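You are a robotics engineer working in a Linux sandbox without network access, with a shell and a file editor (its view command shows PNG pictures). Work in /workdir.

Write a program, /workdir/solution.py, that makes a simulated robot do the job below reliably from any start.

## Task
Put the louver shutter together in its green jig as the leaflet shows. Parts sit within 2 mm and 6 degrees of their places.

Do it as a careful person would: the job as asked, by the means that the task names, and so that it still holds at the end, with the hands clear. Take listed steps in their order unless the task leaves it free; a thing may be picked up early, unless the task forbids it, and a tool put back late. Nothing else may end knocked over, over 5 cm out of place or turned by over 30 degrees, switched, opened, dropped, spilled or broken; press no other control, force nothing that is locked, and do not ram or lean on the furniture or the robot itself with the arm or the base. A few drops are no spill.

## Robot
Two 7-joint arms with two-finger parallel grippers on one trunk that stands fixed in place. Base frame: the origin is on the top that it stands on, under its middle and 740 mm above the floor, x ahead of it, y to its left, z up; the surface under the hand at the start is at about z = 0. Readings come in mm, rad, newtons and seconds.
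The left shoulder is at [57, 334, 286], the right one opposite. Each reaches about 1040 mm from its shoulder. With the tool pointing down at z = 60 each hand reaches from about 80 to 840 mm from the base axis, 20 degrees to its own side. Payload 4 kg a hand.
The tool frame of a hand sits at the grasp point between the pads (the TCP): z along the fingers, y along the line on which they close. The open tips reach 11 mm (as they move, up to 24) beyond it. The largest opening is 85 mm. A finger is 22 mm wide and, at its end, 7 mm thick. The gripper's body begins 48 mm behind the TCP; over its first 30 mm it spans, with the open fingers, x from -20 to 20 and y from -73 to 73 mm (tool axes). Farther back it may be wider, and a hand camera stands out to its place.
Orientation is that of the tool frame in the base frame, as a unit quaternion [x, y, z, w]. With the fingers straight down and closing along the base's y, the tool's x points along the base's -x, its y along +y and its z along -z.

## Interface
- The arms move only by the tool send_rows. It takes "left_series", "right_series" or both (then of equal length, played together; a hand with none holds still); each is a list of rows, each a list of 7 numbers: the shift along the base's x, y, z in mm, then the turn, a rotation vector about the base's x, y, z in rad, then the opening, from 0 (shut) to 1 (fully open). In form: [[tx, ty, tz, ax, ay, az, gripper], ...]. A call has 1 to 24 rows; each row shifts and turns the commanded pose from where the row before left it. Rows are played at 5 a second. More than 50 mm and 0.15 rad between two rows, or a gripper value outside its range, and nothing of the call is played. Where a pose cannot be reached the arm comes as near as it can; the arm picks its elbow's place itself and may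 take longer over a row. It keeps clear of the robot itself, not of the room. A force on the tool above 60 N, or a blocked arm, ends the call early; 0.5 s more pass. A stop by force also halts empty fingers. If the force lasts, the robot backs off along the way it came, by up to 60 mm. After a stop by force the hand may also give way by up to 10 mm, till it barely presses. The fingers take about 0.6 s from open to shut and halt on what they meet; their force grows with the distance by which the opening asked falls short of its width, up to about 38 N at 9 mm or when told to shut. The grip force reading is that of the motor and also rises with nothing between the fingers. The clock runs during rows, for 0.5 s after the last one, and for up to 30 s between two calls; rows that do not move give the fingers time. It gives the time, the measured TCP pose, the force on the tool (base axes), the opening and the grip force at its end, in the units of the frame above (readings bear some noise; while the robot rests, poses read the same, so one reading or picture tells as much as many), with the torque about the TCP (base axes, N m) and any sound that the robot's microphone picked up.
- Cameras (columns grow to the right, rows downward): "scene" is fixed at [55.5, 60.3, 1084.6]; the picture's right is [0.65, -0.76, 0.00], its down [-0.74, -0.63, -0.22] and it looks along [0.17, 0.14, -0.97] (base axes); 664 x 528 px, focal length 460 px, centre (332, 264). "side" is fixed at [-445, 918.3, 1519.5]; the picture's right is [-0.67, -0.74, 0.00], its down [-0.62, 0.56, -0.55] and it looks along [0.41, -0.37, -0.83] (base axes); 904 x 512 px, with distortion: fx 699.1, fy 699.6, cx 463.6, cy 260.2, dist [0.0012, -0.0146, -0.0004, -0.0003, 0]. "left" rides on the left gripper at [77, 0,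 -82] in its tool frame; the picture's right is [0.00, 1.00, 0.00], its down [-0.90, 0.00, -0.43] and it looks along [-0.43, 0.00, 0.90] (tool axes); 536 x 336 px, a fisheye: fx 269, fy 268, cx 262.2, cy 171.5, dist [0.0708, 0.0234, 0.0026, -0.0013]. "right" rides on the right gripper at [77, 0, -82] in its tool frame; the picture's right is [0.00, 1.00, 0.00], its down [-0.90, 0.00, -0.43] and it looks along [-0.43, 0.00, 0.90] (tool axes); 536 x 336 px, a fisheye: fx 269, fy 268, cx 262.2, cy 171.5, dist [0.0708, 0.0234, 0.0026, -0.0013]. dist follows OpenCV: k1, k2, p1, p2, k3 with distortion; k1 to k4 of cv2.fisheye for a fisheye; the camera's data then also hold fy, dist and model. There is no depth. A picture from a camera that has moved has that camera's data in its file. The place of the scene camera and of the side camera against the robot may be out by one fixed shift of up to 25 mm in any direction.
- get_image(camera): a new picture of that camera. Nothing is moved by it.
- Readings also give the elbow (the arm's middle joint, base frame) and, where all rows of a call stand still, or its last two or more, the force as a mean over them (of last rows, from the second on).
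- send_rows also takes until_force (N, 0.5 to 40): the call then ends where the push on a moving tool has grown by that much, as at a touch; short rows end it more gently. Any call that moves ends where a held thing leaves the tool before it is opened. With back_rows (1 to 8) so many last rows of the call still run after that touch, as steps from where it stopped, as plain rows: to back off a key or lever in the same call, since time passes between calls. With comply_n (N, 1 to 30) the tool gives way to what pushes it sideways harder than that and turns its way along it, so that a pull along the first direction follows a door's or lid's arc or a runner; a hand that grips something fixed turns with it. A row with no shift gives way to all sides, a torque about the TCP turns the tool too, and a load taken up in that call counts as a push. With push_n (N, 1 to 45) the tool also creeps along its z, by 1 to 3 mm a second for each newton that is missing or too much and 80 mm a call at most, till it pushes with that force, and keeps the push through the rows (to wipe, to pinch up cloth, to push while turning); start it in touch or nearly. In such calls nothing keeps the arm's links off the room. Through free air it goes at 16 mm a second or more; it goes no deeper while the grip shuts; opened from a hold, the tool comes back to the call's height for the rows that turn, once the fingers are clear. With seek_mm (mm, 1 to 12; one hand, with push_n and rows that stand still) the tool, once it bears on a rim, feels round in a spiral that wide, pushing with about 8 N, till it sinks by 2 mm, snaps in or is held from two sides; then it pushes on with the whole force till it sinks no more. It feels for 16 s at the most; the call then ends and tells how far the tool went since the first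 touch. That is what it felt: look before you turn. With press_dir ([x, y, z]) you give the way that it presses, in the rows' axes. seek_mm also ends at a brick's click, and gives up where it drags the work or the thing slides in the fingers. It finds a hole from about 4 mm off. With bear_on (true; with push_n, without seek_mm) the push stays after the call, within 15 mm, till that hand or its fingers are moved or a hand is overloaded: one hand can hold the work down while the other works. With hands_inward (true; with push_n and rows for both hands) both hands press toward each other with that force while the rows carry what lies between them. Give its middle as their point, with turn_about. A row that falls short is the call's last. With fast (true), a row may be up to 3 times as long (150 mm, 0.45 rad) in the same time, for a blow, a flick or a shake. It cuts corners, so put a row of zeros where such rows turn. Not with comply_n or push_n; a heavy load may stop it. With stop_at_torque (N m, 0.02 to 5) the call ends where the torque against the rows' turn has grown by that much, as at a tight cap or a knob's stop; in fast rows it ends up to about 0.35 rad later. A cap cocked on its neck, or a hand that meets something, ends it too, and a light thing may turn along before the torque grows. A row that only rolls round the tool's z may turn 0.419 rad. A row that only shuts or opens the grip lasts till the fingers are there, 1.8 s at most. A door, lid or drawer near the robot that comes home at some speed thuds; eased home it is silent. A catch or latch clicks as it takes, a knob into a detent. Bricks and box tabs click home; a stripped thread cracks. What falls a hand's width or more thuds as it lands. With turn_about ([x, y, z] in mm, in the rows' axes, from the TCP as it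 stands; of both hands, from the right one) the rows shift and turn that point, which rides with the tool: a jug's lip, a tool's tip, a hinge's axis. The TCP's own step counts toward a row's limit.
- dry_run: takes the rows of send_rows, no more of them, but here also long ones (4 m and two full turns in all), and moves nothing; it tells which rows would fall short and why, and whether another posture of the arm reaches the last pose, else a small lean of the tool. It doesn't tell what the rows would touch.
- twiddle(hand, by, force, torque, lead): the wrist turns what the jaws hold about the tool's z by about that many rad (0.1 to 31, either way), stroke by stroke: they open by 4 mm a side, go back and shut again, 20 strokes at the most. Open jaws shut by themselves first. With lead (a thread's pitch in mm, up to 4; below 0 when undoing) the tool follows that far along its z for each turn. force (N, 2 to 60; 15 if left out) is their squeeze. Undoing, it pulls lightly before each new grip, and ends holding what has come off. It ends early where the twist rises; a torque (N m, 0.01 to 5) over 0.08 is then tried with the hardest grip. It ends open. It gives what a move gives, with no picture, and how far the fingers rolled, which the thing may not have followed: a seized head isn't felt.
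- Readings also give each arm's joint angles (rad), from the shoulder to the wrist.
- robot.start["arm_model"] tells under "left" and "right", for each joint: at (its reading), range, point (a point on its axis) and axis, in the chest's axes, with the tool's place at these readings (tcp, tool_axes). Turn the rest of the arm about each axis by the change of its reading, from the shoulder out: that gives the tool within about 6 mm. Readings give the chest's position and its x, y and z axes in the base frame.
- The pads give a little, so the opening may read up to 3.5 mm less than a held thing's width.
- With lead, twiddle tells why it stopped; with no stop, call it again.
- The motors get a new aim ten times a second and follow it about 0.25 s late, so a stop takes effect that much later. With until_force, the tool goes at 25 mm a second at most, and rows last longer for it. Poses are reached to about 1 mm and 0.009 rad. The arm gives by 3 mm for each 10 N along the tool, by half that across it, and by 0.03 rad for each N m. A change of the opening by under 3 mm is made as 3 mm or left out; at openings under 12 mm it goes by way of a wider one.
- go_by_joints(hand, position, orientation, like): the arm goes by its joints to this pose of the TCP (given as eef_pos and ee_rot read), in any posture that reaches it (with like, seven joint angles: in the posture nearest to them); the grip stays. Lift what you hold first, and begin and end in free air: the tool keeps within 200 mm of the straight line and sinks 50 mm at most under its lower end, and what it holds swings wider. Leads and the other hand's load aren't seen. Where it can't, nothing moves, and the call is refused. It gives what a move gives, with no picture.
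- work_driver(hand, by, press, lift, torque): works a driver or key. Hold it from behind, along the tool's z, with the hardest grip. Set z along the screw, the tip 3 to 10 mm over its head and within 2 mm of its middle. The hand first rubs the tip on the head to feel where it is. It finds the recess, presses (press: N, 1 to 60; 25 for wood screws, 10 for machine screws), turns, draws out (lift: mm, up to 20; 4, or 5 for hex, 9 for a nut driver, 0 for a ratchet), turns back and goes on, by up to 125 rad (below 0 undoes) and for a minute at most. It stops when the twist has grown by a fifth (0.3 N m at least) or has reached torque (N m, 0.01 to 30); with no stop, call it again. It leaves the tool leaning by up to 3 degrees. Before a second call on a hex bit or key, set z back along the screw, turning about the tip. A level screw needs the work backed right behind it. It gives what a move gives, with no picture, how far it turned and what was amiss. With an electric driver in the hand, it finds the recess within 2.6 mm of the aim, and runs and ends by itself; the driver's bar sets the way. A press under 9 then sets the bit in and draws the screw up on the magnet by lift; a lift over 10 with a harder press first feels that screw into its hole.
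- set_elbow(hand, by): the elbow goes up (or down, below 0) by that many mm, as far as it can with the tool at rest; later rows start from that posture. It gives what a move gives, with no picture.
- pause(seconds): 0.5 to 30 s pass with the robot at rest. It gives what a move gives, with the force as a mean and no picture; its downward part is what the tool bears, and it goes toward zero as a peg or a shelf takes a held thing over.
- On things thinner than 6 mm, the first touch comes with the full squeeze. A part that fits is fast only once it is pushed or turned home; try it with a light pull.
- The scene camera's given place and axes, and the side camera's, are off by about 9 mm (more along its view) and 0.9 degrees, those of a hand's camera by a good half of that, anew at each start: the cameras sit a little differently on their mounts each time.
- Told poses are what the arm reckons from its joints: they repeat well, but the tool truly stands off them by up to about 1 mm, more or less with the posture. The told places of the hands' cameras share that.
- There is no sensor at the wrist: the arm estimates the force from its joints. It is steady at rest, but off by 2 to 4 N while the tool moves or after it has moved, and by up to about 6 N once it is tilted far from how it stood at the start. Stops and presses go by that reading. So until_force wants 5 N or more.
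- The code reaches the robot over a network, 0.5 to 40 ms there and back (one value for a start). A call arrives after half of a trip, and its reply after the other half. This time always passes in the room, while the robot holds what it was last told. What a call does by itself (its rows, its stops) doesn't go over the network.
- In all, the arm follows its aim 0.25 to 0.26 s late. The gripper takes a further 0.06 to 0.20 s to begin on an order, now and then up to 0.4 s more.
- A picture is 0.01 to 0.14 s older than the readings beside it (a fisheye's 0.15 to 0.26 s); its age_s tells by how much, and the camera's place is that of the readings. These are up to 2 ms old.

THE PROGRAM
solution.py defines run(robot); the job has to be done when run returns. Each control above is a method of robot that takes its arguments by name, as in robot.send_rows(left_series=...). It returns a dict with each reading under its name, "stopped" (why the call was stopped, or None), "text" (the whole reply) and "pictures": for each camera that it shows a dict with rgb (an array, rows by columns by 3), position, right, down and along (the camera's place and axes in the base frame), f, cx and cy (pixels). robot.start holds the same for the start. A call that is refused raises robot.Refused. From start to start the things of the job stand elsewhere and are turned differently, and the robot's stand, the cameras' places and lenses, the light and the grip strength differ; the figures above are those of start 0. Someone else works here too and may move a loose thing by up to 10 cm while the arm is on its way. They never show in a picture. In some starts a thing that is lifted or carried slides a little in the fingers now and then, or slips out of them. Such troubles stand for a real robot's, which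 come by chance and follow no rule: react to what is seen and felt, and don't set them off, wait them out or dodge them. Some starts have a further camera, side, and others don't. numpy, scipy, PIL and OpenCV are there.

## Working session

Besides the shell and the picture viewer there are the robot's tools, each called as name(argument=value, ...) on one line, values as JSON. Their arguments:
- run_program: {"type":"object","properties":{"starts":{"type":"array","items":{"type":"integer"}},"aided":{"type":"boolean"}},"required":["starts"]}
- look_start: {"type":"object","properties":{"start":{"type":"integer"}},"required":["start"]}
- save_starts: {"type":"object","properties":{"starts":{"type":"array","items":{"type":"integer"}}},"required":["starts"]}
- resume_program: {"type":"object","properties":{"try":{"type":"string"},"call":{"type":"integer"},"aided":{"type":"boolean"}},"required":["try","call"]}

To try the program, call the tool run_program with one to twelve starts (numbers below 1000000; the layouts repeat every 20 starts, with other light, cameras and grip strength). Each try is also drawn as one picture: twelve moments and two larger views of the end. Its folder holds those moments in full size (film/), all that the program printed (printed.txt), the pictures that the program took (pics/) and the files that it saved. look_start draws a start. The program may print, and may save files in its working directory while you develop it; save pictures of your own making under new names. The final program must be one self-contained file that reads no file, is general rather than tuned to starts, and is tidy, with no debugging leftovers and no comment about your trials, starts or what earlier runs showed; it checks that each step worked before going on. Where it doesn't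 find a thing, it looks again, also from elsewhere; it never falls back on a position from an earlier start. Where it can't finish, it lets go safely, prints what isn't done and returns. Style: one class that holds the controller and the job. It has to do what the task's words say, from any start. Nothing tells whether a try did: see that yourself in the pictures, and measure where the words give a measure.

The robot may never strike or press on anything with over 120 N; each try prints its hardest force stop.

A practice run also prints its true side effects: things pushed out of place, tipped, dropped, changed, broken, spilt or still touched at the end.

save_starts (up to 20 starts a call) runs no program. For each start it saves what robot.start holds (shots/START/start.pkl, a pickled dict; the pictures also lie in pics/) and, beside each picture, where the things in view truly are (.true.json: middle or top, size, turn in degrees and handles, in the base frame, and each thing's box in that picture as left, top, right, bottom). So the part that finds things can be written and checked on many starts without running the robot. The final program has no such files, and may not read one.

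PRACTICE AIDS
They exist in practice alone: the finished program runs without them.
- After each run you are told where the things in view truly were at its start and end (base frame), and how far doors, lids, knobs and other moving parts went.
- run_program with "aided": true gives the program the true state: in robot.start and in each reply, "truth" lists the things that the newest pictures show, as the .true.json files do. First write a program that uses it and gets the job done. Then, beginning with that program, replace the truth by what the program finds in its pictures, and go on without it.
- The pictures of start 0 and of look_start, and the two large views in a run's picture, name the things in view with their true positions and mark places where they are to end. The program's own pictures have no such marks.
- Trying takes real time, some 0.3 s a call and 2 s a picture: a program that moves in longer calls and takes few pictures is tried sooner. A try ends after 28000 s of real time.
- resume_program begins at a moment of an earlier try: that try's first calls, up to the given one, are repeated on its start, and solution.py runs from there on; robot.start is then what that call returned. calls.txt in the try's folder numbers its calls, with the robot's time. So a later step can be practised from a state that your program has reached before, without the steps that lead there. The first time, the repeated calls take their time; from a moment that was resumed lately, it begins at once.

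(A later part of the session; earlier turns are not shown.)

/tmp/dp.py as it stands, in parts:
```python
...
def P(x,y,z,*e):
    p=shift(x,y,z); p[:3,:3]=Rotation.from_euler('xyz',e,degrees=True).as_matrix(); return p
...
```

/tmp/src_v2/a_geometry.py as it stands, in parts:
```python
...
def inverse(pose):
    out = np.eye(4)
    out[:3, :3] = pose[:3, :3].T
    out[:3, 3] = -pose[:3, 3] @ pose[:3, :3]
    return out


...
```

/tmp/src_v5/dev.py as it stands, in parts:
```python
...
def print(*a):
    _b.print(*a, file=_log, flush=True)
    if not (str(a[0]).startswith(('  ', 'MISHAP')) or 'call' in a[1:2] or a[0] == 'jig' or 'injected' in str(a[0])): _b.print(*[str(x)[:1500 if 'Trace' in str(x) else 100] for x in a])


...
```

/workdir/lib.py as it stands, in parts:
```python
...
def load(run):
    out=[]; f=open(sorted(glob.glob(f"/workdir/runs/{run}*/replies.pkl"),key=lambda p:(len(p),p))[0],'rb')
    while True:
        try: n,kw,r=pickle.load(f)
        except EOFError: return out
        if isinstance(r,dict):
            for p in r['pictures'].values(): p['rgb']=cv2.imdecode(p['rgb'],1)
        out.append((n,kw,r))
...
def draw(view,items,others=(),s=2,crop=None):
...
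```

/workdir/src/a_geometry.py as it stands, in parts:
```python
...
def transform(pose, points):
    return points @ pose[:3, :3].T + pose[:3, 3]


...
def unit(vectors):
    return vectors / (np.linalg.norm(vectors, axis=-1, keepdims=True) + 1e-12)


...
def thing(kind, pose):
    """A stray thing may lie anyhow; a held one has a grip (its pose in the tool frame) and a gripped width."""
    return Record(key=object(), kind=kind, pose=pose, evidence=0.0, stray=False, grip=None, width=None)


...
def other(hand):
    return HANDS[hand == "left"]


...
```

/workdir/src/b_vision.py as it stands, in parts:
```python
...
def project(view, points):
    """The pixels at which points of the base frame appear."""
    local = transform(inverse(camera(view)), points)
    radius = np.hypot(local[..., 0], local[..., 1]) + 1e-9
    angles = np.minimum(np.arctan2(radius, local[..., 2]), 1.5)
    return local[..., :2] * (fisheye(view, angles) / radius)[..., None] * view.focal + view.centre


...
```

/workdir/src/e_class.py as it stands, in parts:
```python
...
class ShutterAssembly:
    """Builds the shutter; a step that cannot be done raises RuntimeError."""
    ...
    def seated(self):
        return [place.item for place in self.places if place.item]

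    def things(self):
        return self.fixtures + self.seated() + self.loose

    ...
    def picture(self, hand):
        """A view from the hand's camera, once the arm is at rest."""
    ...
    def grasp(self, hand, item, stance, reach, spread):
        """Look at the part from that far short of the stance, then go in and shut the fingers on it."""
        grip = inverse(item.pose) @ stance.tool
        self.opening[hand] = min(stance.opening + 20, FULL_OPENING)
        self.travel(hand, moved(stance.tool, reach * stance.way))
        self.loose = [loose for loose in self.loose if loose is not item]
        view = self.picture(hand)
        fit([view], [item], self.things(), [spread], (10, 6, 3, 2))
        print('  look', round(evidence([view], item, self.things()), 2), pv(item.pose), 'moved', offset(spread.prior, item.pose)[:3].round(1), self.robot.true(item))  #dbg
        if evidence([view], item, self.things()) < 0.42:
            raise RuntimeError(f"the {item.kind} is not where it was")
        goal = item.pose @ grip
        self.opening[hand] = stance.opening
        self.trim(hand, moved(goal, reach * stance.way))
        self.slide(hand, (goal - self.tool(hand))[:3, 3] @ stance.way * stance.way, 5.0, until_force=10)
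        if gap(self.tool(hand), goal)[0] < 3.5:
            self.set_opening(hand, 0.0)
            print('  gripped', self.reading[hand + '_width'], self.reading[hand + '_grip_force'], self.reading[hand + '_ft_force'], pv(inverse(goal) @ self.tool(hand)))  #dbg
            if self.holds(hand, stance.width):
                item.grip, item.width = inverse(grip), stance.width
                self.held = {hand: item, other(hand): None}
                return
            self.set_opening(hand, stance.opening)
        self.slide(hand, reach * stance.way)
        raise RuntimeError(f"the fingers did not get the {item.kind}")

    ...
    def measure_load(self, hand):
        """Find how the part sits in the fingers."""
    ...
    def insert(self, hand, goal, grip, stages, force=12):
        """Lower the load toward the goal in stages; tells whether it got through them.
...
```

```bash
cd /workdir; cat src/d_parts.py; cat /tmp/dp.py; cat one.py; cat lib.py; cat ed.py; cat exp/again.py; cat /tmp/mkds.py /tmp/evs.py; ls runs | tail -40
```

```text
# ---------------------------------------------------------------- the parts and their places

def grips_on(face, width, top, leans, offsets, depths, landmark=0, cost=0.0):
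    """Grips across the y of a frame in the part, from above its z; each choice is listed best first.

    The landmark is the x of a feature that the camera has to see while the part is held.
    """
    grips = []
    for flip, lean, (a, along), (d, depth) in itertools.product((0, 180), leans, enumerate(offsets), enumerate(depths)):
        tips = shift(along, 0, top - depth + 11 * abs(np.sin(np.radians(lean))))
        tool = tips @ spin(Z, flip) @ DOWN @ spin(Y, lean) @ shift(z=-fingertip(width))
        marks = transform(inverse(tool @ CAMERA), np.array([[-landmark, 0, top], [landmark, 0, top]]))
        angles = np.degrees(np.arctan2(-marks[:, 0], marks[:, 2]))
        if not landmark or ((angles > -3) & (angles < 30)).any():
            grips.append(Record(tool=face @ tool, width=width, seats=face is UPRIGHT,
                                cost=cost + ((lean - leans[0]) / 20) ** 2 + 0.15 * a + 0.6 * d))
    return grips


def fallen_grips(rolls, width, top, depths):
    """Grips on a bar that has rolled over by one of these angles."""
    return [grip for roll in rolls
            for grip in grips_on(spin(X, roll), width, top, (0, -14, 14), (0, -25, 25, -45, 45, -55, 55), depths)]


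def peg_grips():
    """Grips at a peg's end, and for a lying one also across it or from end to end."""
    grips = grips_on(UPRIGHT, 9.7, 19, (0, -15, 15, -30, 30), (0, -4, 4), (17, 13))
    grips += grips_on(spin(Y, 90), 9.7, PEG_RADIUS, (0,), (0, -8, 8, -16, 16, -20, 20), (8,))
    return grips + grips_on(spin(Y, 90) @ spin(Z, 90), PEG_LENGTH, PEG_RADIUS, (0,), (0, -4, 4, -7.5, 7.5), (8,),
                            cost=MAKESHIFT_COST)


def part(grips, alike, rests, entry, stages=(), shortfalls=(0,), hover=10, leeway=3.5):
    """How a kind of part is handled; it is seated down its own z.

    alike: turns that leave it unchanged; rests: poses in which it is put on the table; entry:
    height over its place where it begins to engage; stages: see `insert`; shortfalls: heights
    over its place at which it may be let go; hover: height over the entry for the last look;
    leeway: how far to the side of its place its middle may be seen to end.
    """
    return Record(grips=sorted(grips, key=lambda grip: grip.cost), alike=np.array(alike), rests=rests,
                  entry=entry, stages=stages, shortfalls=shortfalls, hover=hover, leeway=leeway)


def bar_rests(width, height):
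    return [shift(z=(width if roll % 180 else height) / 2) @ spin(X, roll) for roll in (0, 90, -90, 180)]


def stile(side):
    grips = grips_on(UPRIGHT, 34, 14, LEANS, (0, -15, 15, -30, 30, -45, 45), (22, 15, 9), 55)
    grips += fallen_grips((90, -90), 28, 17, (22, 12)) + fallen_grips((180,), 34, 14, (20, 10))
    return part(grips, [UPRIGHT], bar_rests(34, 28), 10, [(0, 1.8 * side, 0, 0, 6)])


MAKESHIFT_COST = 4.0
WORST_PLAN = 50.0
LEGS_TRIED = 2500
TRAVEL_LEVELS = (48, 58, 70, 90, 125, 190, 280, 380)
MEETING_PLACES = np.array([shift(x, y, z) @ spin(Z, yaw) @ spin(X, roll) for x, y, z, yaw, roll in itertools.product(
    (270, 340, 410), range(-280, 281, 70), (85, 130, 220), (0, -30, 30), (0, -15, 15))])
LEANS = (0, -12, 12, -24, 24, -36, 36)
BOTH_WAYS = [UPRIGHT, spin(Z, 180)]
ANY_WAY = BOTH_WAYS + [spin(X, 180), spin(Y, 180)]
PARTS = {
    "hinge stile": stile(1),
    "plain stile": stile(-1),
    "rail": part(grips_on(UPRIGHT, 40, 14, LEANS, (0, -12, 12, -25, 25, -40, 40), (20, 14, 9), 84)
                 + fallen_grips((90,), 28, 20, (22, 12)) + fallen_grips((180,), 40, 14, (20, 10)),
                 BOTH_WAYS, bar_rests(40, 28), 14, [(-2, 1.5, 4.5, 0, 13), (1.2, 1.5, 2.5, 0, 8)]),
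    "cover": part(grips_on(UPRIGHT, 34, 4.5, LEANS, (-45, 45, -55, 55, -70, 70, -85, 85), (7,), 136)
                  + fallen_grips((90,), 9, 17, (18, 10)), ANY_WAY, bar_rests(34, 9)[:2], 13,
                  [(0, 0, 3, 0, 11), (0, 0, 1.5, 0, 7.5), (0, -2.3, 1, 1, 6.5), (0, 2.3, 1, -1, 6.5)],
                  hover=8, leeway=1.6),
    "slat": part(grips_on(UPRIGHT, 5.6, 13, (-14, -20, -26), (0,), (13, 10, 8))
                 + fallen_grips((90,), 26, 2.9, (4.8,)), ANY_WAY, bar_rests(5.85, 26)[:2], 31,
                 [(-3, -0.3, 6, 0, 28.5), (1.0, -0.3, 3, 0, 22)], (9, 14, 17, 20, 22), 16),
    "peg": part(peg_grips(), [spin(X, flip) @ spin(Z, yaw) for flip in (0, 180) for yaw in range(0, 360, 15)],
                [shift(z=19), shift(z=PEG_RADIUS) @ spin(Y, 90)], FRAME_HEIGHT - PEG_FOOT,
                [(0, 0, 0, 0, 28), (0, 0, 0, 0, 16)], (6.5,), 12),
}


def leaflet_places():
    """The places in the jig's frame, in the leaflet's order.

    Each names the earlier places that it has to match, with the points (x, y) where it meets them.
    """
    def place(name, kind, pose, *joints):
        return Record(name=name, kind=kind, pose=pose, joints=joints, item=None)

    lengthwise, middle = spin(Z, -90), FRAME_HEIGHT / 2
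    stiles = {x: place(kind, kind, shift(x, 0, middle) @ lengthwise)
              for kind, x in (("hinge stile", -PEG_X), ("plain stile", PEG_X))}
    rails = {y: place(f"rail {n}", "rail", shift(0, y, middle) @ spin(Z, 180 * (y < 0)),
                      *[(stiles[x], (x, y)) for x in stiles])
             for n, y in enumerate((PEG_Y, -PEG_Y), 1)}
    pegs = [place(f"peg {n}", "peg", shift(x, y, PEG_FOOT + PEG_LENGTH / 2), (stiles[x], (x, y)), (rails[y], (x, y)))
            for n, (x, y) in enumerate(itertools.product(stiles, rails), 1)]
    slats = [place(f"slat {n}", "slat", shift(0, y, 16) @ spin(X, SLOT_SLANT),
                   *[(stiles[x], (0.85 * x, y)) for x in stiles])
             for n, y in enumerate(SLOT_PITCH * np.arange(3, -4, -1), 1)]
    covers = [place(f"cover {n}", "cover", shift(x, 0, FRAME_HEIGHT + 4.5) @ lengthwise,
                    *[(stiles[x], (x, y)) for y in rails])
              for n, x in enumerate((PEG_X, -PEG_X), 1)]
    return [*stiles.values(), *rails.values(), *pegs, *slats, *covers]


def matching_pose(place, jig, joints=None):
    """Where the part has to go so as to meet the parts that are in already, at all joints or just at these."""
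    if not place.joints:
        return jig.pose @ place.pose
    points, errors = [], []
    for earlier, point in joints or place.joints:
        actual = inverse(jig.pose) @ nearest_alike(earlier.item, jig.pose @ earlier.pose)
        points.append(np.r_[point, FRAME_HEIGHT / 2])
        errors.append(transform(actual @ inverse(earlier.pose), points[-1]) - points[-1])
    span = points[-1] - points[0]
    turn = np.cross(span, errors[-1] - errors[0])[2] / (span @ span + 1)
    return jig.pose @ moved(place.pose, np.mean(errors, axis=0) * [1, 1, 0], turn * Z)


def nearest_alike(item, pose):
    """Of the poses that look the same as the item's own, the nearest to the given one."""
    return min((item.pose @ turn for turn in PARTS[item.kind].alike), key=lambda own: gap(own, pose)[1])


def misfit(item, pose, goal):
    """How far the ends of a part at this pose are from where they belong: to the side, and too high."""
    ends = np.outer((-1, 1), long_axis(item.kind))
    errors = min((transform(inverse(goal) @ pose @ turn, ends) - ends for turn in PARTS[item.kind].alike),
                 key=np.linalg.norm)
    return np.abs(errors[:, :2]).max(), errors[:, 2].max()


@functools.lru_cache(maxsize=64)
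def gripper_skin(opening):
    boxes = gripper_boxes(opening)
    return np.r_[skin(boxes[:4], 5.5), skin(boxes[4:], 16)]


def effort(hand, tools):
    """How awkward each of the tool poses is for the arm."""
    arm = posture(hand, tools)
    return np.where((arm.strain > 1) | (np.abs(arm.roll) > ROLL_LIMIT), np.inf,
                    4 * arm.strain ** 3 + (arm.roll / 150) ** 6)


def crowding(room):
    """The price of passing a thing at this distance."""
    return np.inf if room < -2.5 else 1.5 * max(2.5 - room, 0) ** 2 + 0.02 * max(8 - room, 0)


def stance_at(tool, width, play=5.0, way=None, cost=0.0, shortfall=0):
    """A tool pose at which the fingers shut on or open from a part; the tool comes and goes along `way`."""
    return Record(tool=tool, width=width, opening=width + 2 * play, cost=cost, shortfall=shortfall,
                  way=-tool[:3, 2] if way is None else way)


def best_stance(hand, tools, width, scene, shortfalls=(0,), bound=WORST_PLAN):
    """The best stance among equivalent tool poses; None if none costs less than the bound."""
    tools = tools[tools[:, 2, 2] < -0.55]
    tools = tools[(tools[:, 2, :3] @ gripper_skin(width + 4).T).min(1, initial=0) + tools[:, 2, 3] > -1]
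    if not len(tools):
        return None
    ways = unit(Z - tools[:, 2:3, 1] * tools[:, :3, 1])
    raised = tools.copy()
    raised[:, :3, 3] += 50 * ways
    best, efforts = None, np.maximum(effort(hand, tools), effort(hand, raised))
    for n, shortfall, play in itertools.product(np.argsort(efforts), shortfalls, (5, 3.5, 2)):
        cost = efforts[n] + 0.08 * (shortfall - shortfalls[0]) + 0.15 * (5 - play) ** 2
        for rise in (0, 20, 50):
            if cost < bound:
                pose = moved(tools[n], (shortfall + rise) * ways[n])
                cost += crowding(clearance(transform(pose, gripper_skin(width + 2 * play)), scene, 8))
        if cost < bound:
            best, bound = stance_at(tools[n], width, play, ways[n], cost, shortfall), cost
    return best


def hands_gap(first, second):
    """The least distance between two open grippers, each given as a stance."""
    return min(clearance(transform(one.tool, gripper_skin(one.opening)),
                         solids([(two.tool, gripper_boxes(two.opening))]))
               for one, two in ((first, second), (second, first)))


def meeting_poses(left, right):
    """Poses in the air for a part that the hands hold with these tools, given in its frame."""
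    up, across = -left[:3, 2] - right[:3, 2], right[:3, 2] - left[:3, 2]
    level = np.eye(4)
    level[:3, :3] = Rotation.align_vectors([Y, Z], [across, up + 0.01 * left[:3, 0]], [100, 1])[0].as_matrix()
    return MEETING_PLACES @ level


def waypoints(start, goal, points):
    """Poses by which a way may lead, with the points above the table's clutter.

    They come in three groups: straight over the start, anywhere between, straight over the goal.
    """
    random = np.random.default_rng(0)

    def lifted(pose, level):
        return moved(pose, max(level - transform(pose, points)[:, 2].min(), 0) * Z)

    def strayed(end, spread):
        x, y = random.normal(430, 90), random.uniform(*sorted((start[1, 3], goal[1, 3]))) + random.normal(0, 40)
        return upright(moved(end, spread * ((x, y, end[2, 3]) - end[:3, 3]), spread * random.normal(0, 1.2) * Z),
                       min(2 * spread * random.random(), 1))

    def over(end):
        return list({pose[2, 3]: pose for pose in (lifted(end, level) for level in TRAVEL_LEVELS)}.values())

    return over(start), [lifted(strayed(end, spread), level) for level, end, spread in itertools.product(
        TRAVEL_LEVELS, (start, goal), np.linspace(0.1, 1, 12))], over(goal)


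def find_way(hand, start, goal, groups, leg):
    """Best-first search for a short way by the waypoints; `leg` gives the path from pose to pose, or None."""
    first, between, last = ([pose for pose in group if leg(pose, pose)] for group in groups)
    poses = np.array([start, *first, *between, *last, goal])
    features = np.c_[poses[:, :3, 3], 100 * poses[:, :3, 2], 1.5 * posture(hand, poses).roll]
    spans, end = cdist(features, features) + 1, len(poses) - 1
    queue, paths = [(spans[0, n] + spans[n, end], spans[0, n], 0, n) for n in range(1, len(first) + 1)], {0: []}
    heapq.heapify(queue)
    for _ in range(LEGS_TRIED):
        while queue and queue[0][3] in paths:
            heapq.heappop(queue)
        if not queue:
            break
        _, length, before, here = heapq.heappop(queue)
        path = leg(poses[before], poses[here])
        if path:
            paths[here] = paths[before] + path
            if here == end:
                return paths[here]
            for n in range(1, end + (here >= end - len(last))):
                onward = length + spans[here, n] + 30
                heapq.heappush(queue, (onward + 1.2 * spans[n, end], onward, here, n))
    return None
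import sys; sys.path.insert(0,'/workdir')
from lib import *
def mk(state):
    job=ShutterAssembly.__new__(ShutterAssembly); vars(job).update({'tried':[],'losses':{},'focus':None,**pickle.load(open('/workdir/runs/'+state,'rb'))}); return job
def P(x,y,z,*e):
    p=shift(x,y,z); p[:3,:3]=Rotation.from_euler('xyz',e,degrees=True).as_matrix(); return p
def dbg(self,item):
    points, fingers = transform(item.pose, outline(item.kind)), gripper_skin(0.0)
    room, own = solids(self.furniture([item])), solids(bodies([item]))
    print('start',clearance(points+2*Z,room))
    for length, angle in itertools.product(PUSH_LENGTHS, range(0, 360, 15)):
        facing = spin(Z, heading(UPRIGHT, self.jig.pose) + angle)
        stroke = np.outer(np.linspace(0, length, 12), facing[:3, 0])[:, None]
        c=clearance((points + stroke + 2 * Z).reshape(-1, 3), room)
        if c>-1.5:
            p=self.picks(thing(item.kind, moved(item.pose, stroke[-1, 0])), self.any_grips(item.kind, 0), 10)
            print(f'{length}@{angle}:',p and round(p[0].cost,1),end='  ')
    print()
if __name__=='__main__':
    import glob
    job=mk(sys.argv[1]); it=thing('slat',P(231.8,25.2,2.4,95.6,-1.1,-4.9)); it.stray=True; job.loose.append(it)
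    print([(i.kind,pv(i.pose)) for i in job.loose+job.fixtures])
    dbg(job,it)
    job=mk('033_start25/state_591.pkl'); it=thing('peg',P(484.1,-67.1,4.8,-147.5,90,0)); job.loose.append(it)
    print([(i.kind,pv(i.pose)) for i in job.loose+job.fixtures if i.kind!='slat'])
    dbg(job,it)
# rebuild the job and a view at one picture of a run
from lib import *
def at(run,call):
    log=load(run); d=sorted(glob.glob(f'runs/{run}*/'),key=len)[0]
    num=lambda f:int(f.split('_')[-1][:-4]); f=max((f for f in glob.glob(d+'state_*.pkl') if num(f)<=call),key=num)
    job=ShutterAssembly.__new__(ShutterAssembly); vars(job).update({'tried':[],'losses':{},**pickle.load(open(f,'rb'))})
    class R:
        def pause(s,**k): return log[s.i-1][2]
        def get_image(s,**k): return log[s.i][2]
        def true(s,i): return ''
    job.robot=R()
    def view(i):
        assert log[i][0]=='get_image',[j for j in range(max(i-15,0),min(i+15,len(log))) if log[j][0]=='get_image']
        job.robot.i=i; return job.picture(log[i][1]['camera'])
    return job,log,view
import glob,pickle,sys,time
_time=time
for _p in sorted(glob.glob('/workdir/src/[a-y]_*.py')): exec(compile(open(_p).read(),_p,'exec'))
np.set_printoptions(precision=2,suppress=True,linewidth=170)
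def load(run):
    out=[]; f=open(sorted(glob.glob(f"/workdir/runs/{run}*/replies.pkl"),key=lambda p:(len(p),p))[0],'rb')
    while True:
        try: n,kw,r=pickle.load(f)
        except EOFError: return out
        if isinstance(r,dict):
            for p in r['pictures'].values(): p['rgb']=cv2.imdecode(p['rgb'],1)
        out.append((n,kw,r))
class End(Exception): pass
class Replay:
    class Refused(Exception): pass
    def __init__(s,run,stop=None): s.log=load(run); s.start=s.log[0][2]; s.n=0; s.stop=stop
    def checkpoint(s,job): pass
    def mishap(s,job): pass
    def true(s,item): return ''
    def __getattr__(s,name):
        def call(**kw):
            if s.n+1>=len(s.log) or s.n==s.stop: raise End()
            s.n+=1; n,k,r=s.log[s.n]
            if n!=name: raise End(f'diverged at {s.n}: {n} vs {name}')
            if isinstance(r,str): raise s.Refused(r)
            return r
        return call
def pv(p):
    return '(%.1f %.1f %.1f | %.1f %.1f %.1f)'%(*p[:3,3],*Rotation.from_matrix(p[:3,:3]).as_euler('xyz',degrees=True))
def draw(view,items,others=(),s=2,crop=None):
    im=cv2.resize(view.rgb[...,::-1].astype(np.uint8),None,fx=s,fy=s,interpolation=cv2.INTER_CUBIC)
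    edge=cv2.Canny(cv2.resize((view.clear>.99).astype(np.uint8)*255,None,fx=s,fy=s),50,100)>0; im[edge]=(255,0,0)
    for m in match_all([view],list(items),list(others),2):
        px=project(view,transform(m.item.pose,m.points))
        for a,w,e in zip(px,m.weights,m.error):
            cv2.circle(im,tuple(np.round((a+.5)*s-.5).astype(int)),1 if s>2 else 0,(0,255,255) if w>0 and abs(e)<1.2 else (255,0,255),-1)
    return im
def cut(path,a,b,new):
    t=open(path).read(); i=t.index(a); j=t.index(b,i) if b else len(t); open(path,'w').write(t[:i]+new+t[j:])
def sub(path,old,new):
    t=open(path).read(); assert old in t,(path,old); open(path,'w').write(t.replace(old,new))
A,B,C,D,E=('/workdir/src/'+n for n in ('a_geometry.py','b_vision.py','c_detect.py','d_parts.py','e_class.py'))

def experiment(job):
    todo = [p for p in job.places if not p.item][:globals().get('N', 2)]
    job.free_hands(todo[0]); job.search(todo[0])
    for place in todo:
        job.robot.checkpoint(job); job.fill(place)
import sys; sys.path.insert(0,'/workdir')
from one import *
import os
out=[]
for d in sorted(glob.glob('runs/0[123]*/')):
    run=d.split('/')[1]
    if not os.path.exists(d+'replies.pkl') or not os.path.exists(d+'log.txt') or not glob.glob(d+'state_*.pkl') or int(run[:3])<20: continue
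    try: log=load(run)
    except Exception as e: print(run,'ERR',e); continue
    if not log[0][2].get('truth'): continue
    states=sorted(int(f.split('_')[-1][:-4]) for f in glob.glob(d+'state_*.pkl'))
    first=open(d+'log.txt').read()
    if 'jig (' not in first[:3000]: continue   # resumed
    n=0; last=-99
    for i,(name,kw,r) in enumerate(log):
        if name!='get_image' or not isinstance(r,dict): continue
        hand=kw['camera']; p=log[i-1][2]
        if not 4.5<p[hand+'_width']<7.2: continue
        st=pickle.load(open(d+'state_%03d.pkl'%max(s for s in states if s<=i),'rb'))
        job=ShutterAssembly.__new__(ShutterAssembly); vars(job).update({'tried':[],'losses':{},**st}); job.reading=p
        tool=job.tool(hand)
        ts=[t for t in r['truth'] if 'slat' in t['name'] and np.linalg.norm(np.array(t['centre'])-tool[:3,3])<60 and t['centre'][2]>36]
        if not ts: continue
        t=min(ts,key=lambda t:np.linalg.norm(np.array(t['centre'])-tool[:3,3]))
        r=dict(r); r['pictures']={k:dict(q,rgb=cv2.imencode('.png',q['rgb'])[1]) for k,q in r['pictures'].items()}; r.pop('truth')
        p={k:v for k,v in p.items() if k not in('pictures','truth')}
        out.append(dict(run=run,call=i,hand=hand,reading=p,reply=r,truth=t,state=pickle.dumps(st))); n+=1
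    print(run,n,flush=True)
pickle.dump(out,open('/tmp/slats.pkl','wb'))
import sys; sys.path.insert(0,'/workdir')
from lib import *
import builtins
DS=pickle.load(open('/tmp/slats.pkl','rb'))
def setup(s):
    job=ShutterAssembly.__new__(ShutterAssembly); vars(job).update({'tried':[],'losses':{},**pickle.loads(s['state'])})
    r=dict(s['reply']); r['pictures']={k:dict(p,rgb=cv2.imdecode(p['rgb'],1)) for k,p in r['pictures'].items()}
    class R:
        def pause(_,**k): return s['reading']
        def get_image(_,**k): return r
        def true(_,i): return ''
    job.robot=R(); job.reading=s['reading']; hand=s['hand']; tool=job.tool(hand); t=s['truth']
    job.loose=[i for i in job.loose if i.kind!='slat']
    c=np.array(t['centre']); local=transform(inverse(tool),c)
    g=min((g for g in PARTS['slat'].grips if g.seats),key=lambda g:np.linalg.norm(inverse(g.tool)[:3,3]-local)+ 100*abs((tool@inverse(g.tool))[2,0]))
    it=thing('slat',tool@inverse(g.tool)); it.grip=inverse(g.tool); it.width=5.6
    job.held={hand:it,other(hand):None}
    return job,it,tool,g
def lean(g): return round(np.degrees(np.arcsin(abs(g.tool[0,2]))))
def evaluate(perturb=np.eye(4),show=True,ds=DS):
    res=[]; pr=builtins.print
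    for k,s in enumerate(ds):
        job,it,tool,g=setup(s); it.grip=perturb@it.grip; g0=it.grip; seen=[]
        m=job.measure
        job.measure=lambda *a:(seen.append(m(*a)),seen[-1])[1]
        builtins.print=lambda *a,**k:None
        job.measure_load(s['hand']); builtins.print=pr
        p=tool@it.grip; t=s['truth']; d=(np.array(t['centre'])-p[:3,3])@p[:3,:3]
        z=transform(p,outline('slat'))[:,2]
        dz=(t['foot_top_z'][1]-t['foot_top_z'][0])-(z.max()-z.min())
        # sign x toward the camera
        sx=np.sign((inverse(p)@tool@CAMERA)[0,3]); res.append([d[0]*sx,d[1],d[2],dz,seen[-1],lean(g)])
        if show and (abs(d[0])>1.9 or abs(d[2])>2.2 or abs(dz)>3.5 or seen[-1]<0.5): print(k,s['run'],s['call'],s['hand'],'lean',lean(g),np.round(res[-1],1),round(seen[-1],2),pv(inverse(g0)@it.grip))
    res=np.array(res)
    for l in sorted(set(res[:,5])):
        q=res[res[:,5]==l]; print('lean',l,len(q),'mean',q.mean(0)[:5],'sd',q.std(0)[:5],'bad',(np.abs(q[:,0])>2).sum())
    return res
if __name__=='__main__':
    evaluate()
022_start8
024_start0
024_start10
024_start12
024_start4
025_start12
026_start12
027_start0
027_start13
027_start14
027_start15
027_start17
027_start18
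027_start19
027_start9
028_start19
029_start19
030_start20
030_start29
031_start20
032_start20
032_start21
032_start23
032_start26
032_start33
032_start52
033_start22
033_start25
033_start27
033_start40
034_start40
034_start45
035_start60
035_start61
035_start62
035_start63
035_start64
035_start65
036_start60
037_start60
```

```bash
cd /workdir; cat > /tmp/mkpg.py <<'EOF'
import sys,re; sys.path.insert(0,'/workdir')
from one import *
import os
exec(open('/tmp/dp.py').read().split('def dbg')[0].split('from lib import *')[1])
out=[]
for d in sorted(glob.glob('runs/0[123]*/')):
    run=d.split('/')[1]
    if not os.path.exists(d+'replies.pkl') or not os.path.exists(d+'log.txt') or not glob.glob(d+'state_*.pkl') or int(run[:3])<18: continue
    txt=open(d+'log.txt').read()
    if 'jig (' not in txt[:3000]: continue
    try: log=load(run)
    except Exception as e: print(run,'ERR',e); continue
    states=sorted(int(f.split('_')[-1][:-4]) for f in glob.glob(d+'state_*.pkl'))
    plans=[(int(m[2]),m[1],m[3],[float(x) for x in m[4].replace('|','').split()],'MEET' in m[5]) for m in re.finditer(r'^(peg \d) call (\d+) (\w+) cost \S+ \S+ grip \(([^)]*)\)(.*)$',txt,re.M)]
    n=0; seen=set()
    for i,(name,kw,r) in enumerate(log):
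        if name!='get_image' or not isinstance(r,dict): continue
        hand=kw['camera']; p=log[i-1][2]
        if not 8.5<p[hand+'_width']<11.5 or p[hand+'_grip_force']<10: continue
        pl=[q for q in plans if q[0]<=i]
        if not pl or pl[-1][4] or pl[-1][2]!=hand or i-pl[-1][0]>60: continue
        pl=pl[-1]
        st=pickle.load(open(d+'state_%03d.pkl'%max(s for s in states if s<=i),'rb'))
        job=ShutterAssembly.__new__(ShutterAssembly); vars(job).update({'tried':[],'losses':{},**st}); job.reading=p
        tool=job.tool(hand)
        ts=[t for t in r.get('truth') or [] if t['name'].startswith('peg') and 'block' not in t['name'] and np.linalg.norm(np.array(t['centre'])-tool[:3,3])<50]
        if not ts: ts=[t for t in r.get('truth') or [] if 'peg' in t['name'] and 'block' not in t['name'] and np.linalg.norm(np.array(t['centre'])-tool[:3,3])<50]
        t=min(ts,key=lambda t:np.linalg.norm(np.array(t['centre'])-tool[:3,3])) if ts else None
        r=dict(r); r['pictures']={k:dict(q,rgb=cv2.imencode('.png',q['rgb'])[1]) for k,q in r['pictures'].items()}; r.pop('truth',None)
        p={k:v for k,v in p.items() if k not in('pictures','truth')}
        out.append(dict(run=run,call=i,hand=hand,reading=p,reply=r,truth=t,state=pickle.dumps(st),grip=pl[3],name=pl[1],first=pl[0] not in seen)); n+=1; seen.add(pl[0])
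    print(run,n,sum(bool(o['truth']) for o in out),flush=True)
pickle.dump(out,open('/tmp/pegs.pkl','wb'))
EOF
python3 /tmp/mkpg.py 2>&1 | tail -50
```

```text
021_start0 0 0
021_start1 0 0
021_start10 0 0
021_start12 0 0
021_start2 0 0
021_start4 0 0
021_start5 0 0
021_start6 0 0
022_start1 0 0
022_start11 0 0
022_start3 0 0
022_start6 0 0
022_start7 0 0
022_start8 0 0
024_start0 1 1
024_start10 3 4
024_start12 3 7
024_start4 3 10
027_start13 4 14
027_start14 4 18
027_start15 4 22
027_start17 4 26
027_start18 4 30
027_start19 4 34
032_start20 4 38
032_start21 4 42
032_start23 4 46
032_start26 4 50
032_start33 4 54
032_start52 3 57
033_start22 3 60
033_start25 2 62
033_start27 2 64
033_start40 3 67
034_start40 4 71
034_start45 3 74
035_start60 7 74
035_start61 4 74
035_start62 4 74
035_start63 4 74
035_start64 3 74
035_start65 4 74
```

```bash
cd /workdir; cat > /tmp/evp.py <<'EOF'
exec(open('/tmp/dp.py').read().split('def dbg')[0])
import builtins
DS=pickle.load(open('/tmp/pegs.pkl','rb'))
def setup(s):
    job=ShutterAssembly.__new__(ShutterAssembly); vars(job).update({'tried':[],'losses':{},**pickle.loads(s['state'])})
    r=dict(s['reply']); r['pictures']={k:dict(p,rgb=cv2.imdecode(p['rgb'],1)) for k,p in r['pictures'].items()}
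    class R:
        def pause(_,**k): return s['reading']
        def get_image(_,**k): return r
        def true(_,i): return ''
    job.robot=R(); job.reading=s['reading']; hand=s['hand']; tool=job.tool(hand)
    job.loose=[i for i in job.loose if i.kind!='peg']
    g=P(*s['grip']); it=thing('peg',tool@inverse(g)); it.grip=inverse(g); it.width=9.7
    job.held={hand:it,other(hand):None}
    a=it.grip[:3,2]; a=a*np.sign(a[2])
    return job,it,tool,round(np.degrees(np.arctan2(a[0],a[2])))
def tip(p): 
    e=transform(p,np.array([[0,0,19.],[0,0,-19.]])); return e[e[:,2].argmin()]
def evaluate(perturb=np.eye(4),show=True,ds=DS,ims=None):
    res=[]; pr=builtins.print
    for k,s in enumerate(ds):
        job,it,tool,lean=setup(s); nominal=it.pose; it.grip=perturb@it.grip; seen=[]
        if abs(nominal[2,2])<0.9: continue
        v=job.picture(s['hand']); job.picture=lambda h:v
        m=job.measure
        job.measure=lambda *a:(seen.append(m(*a)),seen[-1])[1]
        builtins.print=lambda *a,**k:None
        job.measure_load(s['hand']); builtins.print=pr
        p=tool@it.grip; t=s['truth']
        ax=np.c_[unit(tool[:3,0]*[1,1,0]),unit(tool[:3,1]*[1,1,0]),Z]
        dt=(tip(p)-tip(nominal))@ax; dc=(p-nominal)[:3,3]@ax
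        tr=(np.array(t['centre'])-nominal[:3,3])@ax if t else np.full(3,np.nan)
        tilt=np.degrees(np.arcsin(p[:3,2]*np.sign(p[2,2])@ax))[:2]
        res.append([lean,*dt,*dc,*tr,*tilt,seen[-1]])
        if show: print(k,s['run'],s['call'],s['hand'][0],lean,'tip',dt.round(1),'cen',dc.round(1),'true',tr.round(1),'tilt',tilt.round(1),t and t['tilt'],round(seen[-1],2))
        if ims is not None:
            c=project(v,p[:3,3]).astype(int)*4; im=draw(v,[it]+job.seated()[:4],job.things(),4)
            im=np.pad(im,((300,300),(0,0),(0,0)))[c[1]+50:c[1]+450,c[0]-110:c[0]+110].copy(); cv2.putText(im,f'{k} {lean}',(5,20),0,0.7,(255,255,255),2); ims.append(im)
    res=np.array(res)
    for l in sorted(set(res[:,0])):
        q=res[res[:,0]==l]; print('lean',l,len(q),'\n mean',np.nanmean(q,0)[1:],'\n sd  ',np.nanstd(q,0)[1:])
    return res
if __name__=='__main__':
    evaluate()
EOF
python3 /tmp/evp.py 2>&1 | cut -c1-150
```

```text
0 024_start0 711 r 15 tip [-0.4 -0.7  1. ] cen [-0.2 -0.6  1. ] true [-0.2  0.8 -0.1] tilt [0.3 0.4] 1 0.85
1 024_start10 185 r 0 tip [ 0.1  0.9 -0.9] cen [-0.2  0.9 -0.9] true [ 0.3  0.2 -0. ] tilt [-0.8 -0.1] 0 0.81
2 024_start10 212 l 0 tip [ 0.5  0.1 -0.5] cen [ 0.1  0.1 -0.5] true [ 0.1 -0.2 -0.6] tilt [-1.1 -0. ] 0 0.79
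3 024_start10 232 l 0 tip [ 0.3  0.5 -0.1] cen [-0.1  0.5 -0.1] true [-0.2  0.3 -0.3] tilt [-1.1  0.2] 1 0.78
4 024_start12 198 l 15 tip [-0.4 -0.2  0.2] cen [-0.1 -0.1  0.2] true [ 0.4 -0.5 -0.4] tilt [0.8 0.3] 0 0.88
5 024_start12 219 r 0 tip [-0.3  0.2  0.2] cen [-0.1  0.3  0.2] true [-0.1  0.3 -0.2] tilt [0.6 0.7] 1 0.79
6 024_start12 246 l 15 tip [ 0.7 -0.2  0.3] cen [ 0.3 -0.   0.3] true [ 1.  -0.4  0.5] tilt [-1.4  0.6] 1 0.88
7 024_start4 180 r 15 tip [-0.4  0.1  0.4] cen [-0.1 -0.1  0.4] true [ 0.6  0.  -0.3] tilt [ 0.9 -0.7] 1 0.84
8 024_start4 200 r 15 tip [-0.6  0.   0.9] cen [-0.1  0.2  0.9] true [-0.5 -0.2 -0.3] tilt [1.5 0.6] 1 0.86
9 024_start4 222 r 0 tip [ 0.2 -0.2  0.4] cen [ 0.  -0.   0.4] true [ 0.7 -0.1  0.4] tilt [-0.9  0.3] 0 0.8
10 027_start13 177 r 0 tip [ 0.  -0.1  0.4] cen [-0.  -0.   0.4] true [ 1.1 -0.3 -0.2] tilt [-0.1  0. ] 0 0.79
11 027_start13 241 r 15 tip [-0.3  0.   1.3] cen [-0.   0.2  1.3] true [ 0.3 -0.6 -0.4] tilt [0.9 0.8] 1 0.85
12 027_start13 262 r 15 tip [-0.  -0.4  1.4] cen [ 0.1 -0.3  1.4] true [0.5 0.2 1. ] tilt [0.3 0.2] 0 0.86
13 027_start13 287 r 0 tip [-0.8  0.2  1.6] cen [-0.6  0.3  1.6] true [-0.5 -0.1  0.4] tilt [0.7 0.1] 0 0.79
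14 027_start14 213 r 0 tip [0.1 0.2 0.4] cen [-0.1  0.   0.4] true [0.1 0.4 0.5] tilt [-0.5 -0.6] 1 0.83
15 027_start14 234 l 0 tip [0.  0.5 0.8] cen [0.  0.6 0.8] true [ 1.   0.9 -0.4] tilt [-0.2  0.1] 0 0.8
16 027_start14 255 l 0 tip [ 0.4  0.2 -0.1] cen [ 0.3  0.3 -0.1] true [ 1.   0.6 -0.1] tilt [-0.1  0.1] 0 0.83
17 027_start14 273 r 0 tip [0.1 0.3 0.4] cen [-0.1  0.3  0.4] true [0.1 0.6 0.2] tilt [-0.8  0.5] 0 0.78
18 027_start15 231 r 0 tip [0.3 0.1 0. ] cen [0.  0.2 0. ] true [ 0.6  0.1 -0.2] tilt [-0.6  0.7] 1 0.83
19 027_start15 295 r 15 tip [-0.4  0.5  1. ] cen [-0.3  0.9  1. ] true [-0.8  0.5  0.2] tilt [0.4 1.2] 1 0.79
20 027_start15 315 r 0 tip [-0.7  1.   1.2] cen [-0.6  1.   1.2] true [-0.7  1.3  0.4] tilt [0.3 0.1] 0 0.72
21 027_start15 342 r 0 tip [-0.2  0.5 -0.3] cen [-0.3  0.7 -0.3] true [0.8 0.7 0.3] tilt [-0.1  0.6] 0 0.71
22 027_start17 243 r 0 tip [-0.  -0.4 -0.4] cen [-0.1 -0.5 -0.4] true [ 0.4  0.1 -0.4] tilt [-0.3  0.2] 0 0.72
23 027_start17 309 r 15 tip [-0.4 -0.2  1. ] cen [-0.1 -0.1  1. ] true [-0.6 -0.7  0. ] tilt [0.9 0.3] 1 0.87
24 027_start17 329 l 0 tip [-0.3 -0.5  1.2] cen [-0.1 -0.5  1.2] true [-0.1  0.  -0. ] tilt [0.4 0. ] 0 0.8
25 027_start17 351 l 0 tip [ 0.1 -0.   0.6] cen [-0.1 -0.1  0.6] true [0.9 0.1 0.9] tilt [-0.6 -0.3] 0 0.8
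26 027_start18 260 r 0 tip [-0.2 -0.4 -0.1] cen [-0.1 -0.4 -0.1] true [-0.9 -0.1 -0.3] tilt [0.3 0.1] 0 0.75
27 027_start18 280 r 15 tip [-0.3 -0.2 -0.6] cen [-0.1 -0.3 -0.6] true [ 0.6 -0.6 -0.6] tilt [ 0.9 -0.1] 1 0.85
28 027_start18 301 l 0 tip [-0.1 -1.3 -0.4] cen [-0.1 -1.1 -0.4] true [-0.4 -1.  -0. ] tilt [0.  0.5] 1 0.77
29 027_start18 327 r 0 tip [ 0.5 -0.5 -0.6] cen [ 0.2 -0.4 -0.6] true [ 0.3 -0.   0.2] tilt [-0.9  0.1] 0 0.74
30 027_start19 223 r 0 tip [-0.1 -0.4  0.9] cen [-0.2 -0.3  0.9] true [-0.8 -0.6  0.8] tilt [-0.3  0.4] 1 0.81
31 027_start19 291 r 15 tip [-0.3 -0.1  0.8] cen [-0.   0.   0.8] true [-0.1 -0.1  0.1] tilt [0.8 0.4] 1 0.87
32 027_start19 314 r 0 tip [ 0.   0.3 -0.2] cen [ 0.1  0.2 -0.2] true [-0.5 -0.3 -0.9] tilt [-0.2 -0.3] 1 0.82
33 027_start19 336 r 15 tip [-0.2 -0.5  0.4] cen [-0.  -0.3  0.4] true [-0.5  0.3  0.4] tilt [0.3 0.6] 1 0.84
34 032_start20 235 r 15 tip [ 0.  -0.9  1.1] cen [ 0.  -0.6  1.1] true [ 1.3 -0.4 -0.1] tilt [-0.4  0.7] 1 0.88
35 032_start20 259 r 0 tip [-0.5  0.4  0.6] cen [-0.3  0.4  0.6] true [-0.3  0.5 -0. ] tilt [0.5 0. ] 1 0.81
36 032_start20 279 l 15 tip [ 0.  -0.6  1.2] cen [ 0.1 -0.4  1.2] true [ 0.8 -0.2  0.7] tilt [-0.   0.4] 1 0.87
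37 032_start20 301 r 0 tip [0.  0.2 0.5] cen [-0.1  0.2  0.5] true [-0.3 -0.3 -0.2] tilt [-0.4  0.4] 1 0.82
38 032_start21 207 r 15 tip [-0.1 -0.   0.1] cen [0.  0.1 0.1] true [ 0.9 -0.3 -0.7] tilt [0.2 0.4] 1 0.87
39 032_start21 228 r 0 tip [-0.3 -0.1  0.4] cen [-0.1 -0.1  0.4] true [ 0.2  0.3 -0.1] tilt [0.3 0.1] 0 0.79
40 032_start21 254 r -15 tip [ 0.8 -0.2 -1.2] cen [ 0.7 -0.1 -1.2] true [1.6 0.2 0.8] tilt [-0.3  0.2] 0 0.62
41 032_start21 275 r 15 tip [-0.1  0.1  0.7] cen [-0.   0.2  0.7] true [ 0.2  0.2 -0.2] tilt [0.4 0.4] 1 0.87
42 032_start23 182 r 0 tip [-0.6  0.1  1.1] cen [-0.4  0.2  1.1] true [-2.1  0.5 -0.6] tilt [0.4 0.2] 0 0.79
43 032_start23 203 r 15 tip [-0.4  0.4  1.7] cen [-0.   0.5  1.7] true [-1.5 -0.1  0.3] tilt [1.  0.4] 1 0.85
44 032_start23 225 r 15 tip [-0.2  0.7 -0.8] cen [-0.2  0.7 -0.8] true [ 0.8 -1.  -0.7] tilt [0.3 0.1] 0 0.83
45 032_start23 246 r 15 tip [-0.1  0.2  2.1] cen [0.1 0.3 2.1] true [-1.3  0.3  1.2] tilt [0.6 0.3] 1 0.85
46 032_start26 188 r 0 tip [-0.3 -0.3  1.2] cen [-0.4 -0.3  1.2] true [ 0.1 -0.1  0.3] tilt [-0.1 -0. ] 0 0.81
47 032_start26 209 r 15 tip [-0.4 -0.2  0.3] cen [-0.1 -0.1  0.3] true [ 0.  -0.5 -0.8] tilt [1.1 0.5] 1 0.88
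48 032_start26 227 r 0 tip [-0.6 -0.1  2.2] cen [-0.5 -0.1  2.2] true [-1.5 -0.5  0.6] tilt [ 0.4 -0.1] 0 0.81
49 032_start26 247 r 0 tip [ 0.2  0.3 -0.5] cen [ 0.1  0.3 -0.5] true [ 1.3 -0.4 -0.3] tilt [-0.2  0.3] 0 0.83
50 032_start33 191 r 0 tip [ 0.2 -0.1 -0.9] cen [ 0.2 -0.2 -0.9] true [ 0.5 -0.1 -0.3] tilt [ 0.1 -0.4] 1 0.82
51 032_start33 215 l 0 tip [ 0.   0.1 -0.3] cen [ 0.   0.1 -0.3] true [ 1.  -0.5  0.2] tilt [-0.1  0.3] 1 0.8
52 032_start33 238 l -15 tip [ 0.3  0.3 -0.5] cen [ 0.1  0.4 -0.5] true [ 0.6 -0.1  0.2] tilt [-0.7 -0.1] 0 0.75
53 032_start33 264 r 0 tip [-0.3 -0.1  0.6] cen [-0.2 -0.1  0.6] true [0.9 0.5 0.8] tilt [0.2 0.3] 0 0.8
54 032_start52 212 l 15 tip [-0.3 -0.2  0.5] cen [-0.1 -0.2  0.5] true [ 0.5 -0.2  0.3] tilt [0.7 0.3] 0 0.88
55 032_start52 231 r 0 tip [-0.1  0.3  0.1] cen [-0.   0.3  0.1] true [ 0.1 -0.  -0.3] tilt [ 0.  -0.1] 0 0.84
56 032_start52 254 l 15 tip [-0.1 -0.3  0. ] cen [-0.  -0.2  0. ] true [ 0.4 -0.4  0.2] tilt [0.3 0.5] 1 0.88
57 033_start22 299 r 15 tip [ 0.2 -0.4 -0.2] cen [ 0.1 -0.3 -0.2] true [ 0.8  0.1 -0.6] tilt [-0.2  0.3] 1 0.89
58 033_start22 342 l -15 tip [-0.4  0.  -0.2] cen [-0.1  0.3 -0.2] true [-0.2  0.8  0. ] tilt [1.1 0.7] 1 0.48
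59 033_start22 365 l 0 tip [-0.  -0.2  0.4] cen [-0.1 -0.1  0.4] true [ 1.3 -0.4  0.6] tilt [0.  0.2] 0 0.8
60 033_start25 406 r 15 tip [-0.1  0.4  0.6] cen [-0.2  0.8  0.6] true [ 0.7 -0.1  0.1] tilt [-0.2  1.1] 1 0.86
61 033_start25 770 l 0 tip [-1.6 -0.4  1.2] cen [-0.6 -0.4  1.2] true [-0.9 -0.8  1.1] tilt [2.9 0.1] 178 0.51
62 033_start27 256 l 15 tip [ 0.2 -0.2  0.4] cen [ 0.1 -0.3  0.4] true [ 1.4 -0.1  0.3] tilt [-0.5 -0.1] 0 0.86
63 033_start27 328 r 15 tip [-0.3  0.5  0.4] cen [-0.2  0.4  0.4] true [1.1 0.3 0.3] tilt [ 0.3 -0.1] 0 0.86
64 033_start40 385 r 15 tip [-0.3  0.3  0.9] cen [-0.   0.2  0.9] true [ 0.4  0.3 -0.8] tilt [ 1.1 -0.7] 1 0.87
65 033_start40 407 r 0 tip [-0.3 -0.   0.9] cen [-0.2 -0.1  0.9] true [-0.5  0.4  0.4] tilt [-0.1 -0.3] 1 0.81
66 033_start40 428 l 15 tip [-0.1 -0.8  2. ] cen [ 0.1 -0.7  2. ] true [-0.1  0.3  0.2] tilt [0.8 0.5] 0 0.82
67 034_start40 325 r 15 tip [-0.4  0.6  1.8] cen [-0.   0.5  1.8] true [-0.3 -0.   0.6] tilt [ 1.3 -0.7] 1 0.86
68 034_start40 347 r 0 tip [-0.3 -0.3  0.3] cen [-0.1 -0.3  0.3] true [-0.5  0.1  0.4] tilt [ 0.4 -0.1] 0 0.8
69 034_start40 373 l 15 tip [-0.  -0.3  0.1] cen [ 0.1 -0.4  0.1] true [ 1.1  0.4 -0.4] tilt [0.1 0.1] 0 0.87
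70 034_start40 395 r 0 tip [-0.6 -0.2  0.4] cen [-0.2 -0.3  0.4] true [-0.5 -0.4 -0.7] tilt [ 1.5 -0.3] 0 0.79
71 034_start45 272 r -15 tip [ 0.1 -0.2 -1.3] cen [ 0.5 -0.  -1.3] true [ 1.5 -0.   0.4] tilt [1.  0.7] 1 0.82
72 034_start45 319 l 0 tip [ 0.1  0.6 -0.3] cen [ 0.   0.3 -0.3] true [-0.3 -0.4 -0.4] tilt [-0.2 -1. ] 1 0.51
73 034_start45 491 r 0 tip [ 0.3  0.5 -0. ] cen [ 0.2  0.6 -0. ] true [-0.  -0.3 -0.4] tilt [-0.   0.1] 179 0.77
74 035_start60 220 r 15 tip [0.  0.3 0. ] cen [-0.   0.3  0. ] true [nan nan nan] tilt [-0.2 -0.1] None 0.87
75 035_start60 244 r 0 tip [-0.3  0.1  0.7] cen [-0.2  0.2  0.7] true [nan nan nan] tilt [0.4 0.5] None 0.8
76 035_start60 267 l 15 tip [-0.2  0.2  0.8] cen [-0.   0.1  0.8] true [nan nan nan] tilt [ 0.8 -0.4] None 0.87
77 035_start60 319 r -15 tip [-2.5  0.6  1.1] cen [-0.9  0.5  1. ] true [nan nan nan] tilt [ 5.  -0.3] None 0.53
78 035_start60 365 r -15 tip [-3.1  0.2  0.9] cen [-0.8  0.1  0.8] true [nan nan nan] tilt [ 7.  -0.5] None 0.6
79 035_start60 414 l 15 tip [ 0.3  0.3 -0.9] cen [ 0.1  0.1 -1. ] true [nan nan nan] tilt [-0.8 -0.1] None 0.82
80 035_start60 458 l 15 tip [ 0.5  0.1 -1.4] cen [ 0.1  0.  -1.4] true [nan nan nan] tilt [-1.1 -0.1] None 0.85
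81 035_start61 219 r 15 tip [-0.4  0.2  1.9] cen [0.  0.1 1.9] true [nan nan nan] tilt [ 1.1 -0.3] None 0.87
82 035_start61 240 r 0 tip [-0.6 -0.2  0.9] cen [-0.3 -0.3  0.9] true [nan nan nan] tilt [ 0.8 -0.1] None 0.8
83 035_start61 259 r -15 tip [ 0.2 -0.3 -0.4] cen [ 0.2 -0.4 -0.4] true [nan nan nan] tilt [-0.4 -0.5] None 0.57
84 035_start61 277 r 15 tip [-0.3 -0.4  0.5] cen [-0.1 -0.2  0.5] true [nan nan nan] tilt [0.7 0.4] None 0.87
85 035_start62 228 r 15 tip [0.2 0.8 0.4] cen [0.2 0.6 0.4] true [nan nan nan] tilt [ 0.3 -0.5] None 0.86
86 035_start62 253 r 15 tip [0.4 1.3 0. ] cen [0.4 1.3 0. ] true [nan nan nan] tilt [0.1 0. ] None 0.72
87 035_start62 275 r 0 tip [-0.2  0.7  0.8] cen [-0.1  0.7  0.8] true [nan nan nan] tilt [ 0.4 -0. ] None 0.74
88 035_start62 296 r 0 tip [-0.1  0.5  0.4] cen [0.  0.6 0.4] true [nan nan nan] tilt [0.4 0.1] None 0.73
89 035_start63 207 r 0 tip [-0.3 -0.3  0.2] cen [-0.1 -0.2  0.2] true [nan nan nan] tilt [0.4 0.3] None 0.78
90 035_start63 228 r 15 tip [-0.4  0.3  1.2] cen [-0.1  0.2  1.2] true [nan nan nan] tilt [ 1.5 -0.2] None 0.88
91 035_start63 253 r 15 tip [ 0.2  0.3 -0.4] cen [ 0.   0.4 -0.4] true [nan nan nan] tilt [-0.7 -0.1] None 0.88
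92 035_start63 276 r 15 tip [-0.2  0.4 -0.1] cen [-0.   0.2 -0.1] true [nan nan nan] tilt [ 0.5 -0.3] None 0.8
93 035_start64 204 r 15 tip [-0.3 -0.5  0.3] cen [-0.1 -0.3  0.3] true [nan nan nan] tilt [0.4 0.8] None 0.86
94 035_start64 227 r 15 tip [-0.2 -0.3  0.4] cen [-0.  -0.1  0.4] true [nan nan nan] tilt [0.4 0.6] None 0.87
95 035_start64 249 r 0 tip [ 0.4 -0.2 -0.6] cen [ 0.2 -0.  -0.6] true [nan nan nan] tilt [-0.4  0.7] None 0.8
96 035_start65 207 r -15 tip [ 0.5  0.3 -1.4] cen [ 0.7  0.5 -1.4] true [nan nan nan] tilt [0.5 0.6] None 0.41
97 035_start65 232 r 15 tip [ 0.2 -0.  -0.7] cen [ 0.1  0.1 -0.7] true [nan nan nan] tilt [-0.4  0.5] None 0.88
98 035_start65 250 r 0 tip [-0.   0.4  0. ] cen [-0.   0.4  0. ] true [nan nan nan] tilt [0.1 0.1] None 0.75
99 035_start65 274 r 0 tip [0.2 0.3 0.3] cen [-0.   0.4  0.3] true [nan nan nan] tilt [-0.4  0. ] None 0.8
lean -15.0 8 
 mean [-0.51  0.11 -0.37  0.06  0.16 -0.4   0.86  0.24  0.35  1.66  0.1   0.6 ] 
 sd   [1.37 0.3  0.9  0.57 0.27 0.86 0.75 0.34 0.3  2.62 0.48 0.13]
lean 0.0 48 
 mean [-0.12  0.07  0.32 -0.1   0.09  0.31  0.04  0.02  0.04  0.02  0.1   0.78] 
 sd   [0.37 0.41 0.65 0.2  0.4  0.65 0.75 0.47 0.46 0.66 0.32 0.06]
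lean 15.0 44 
 mean [-0.13  0.    0.52 -0.01  0.06  0.52  0.27 -0.09  0.    0.37  0.21  0.86] 
 sd   [0.28 0.44 0.78 0.12 0.4  0.78 0.72 0.4  0.52 0.65 0.44 0.03]
```

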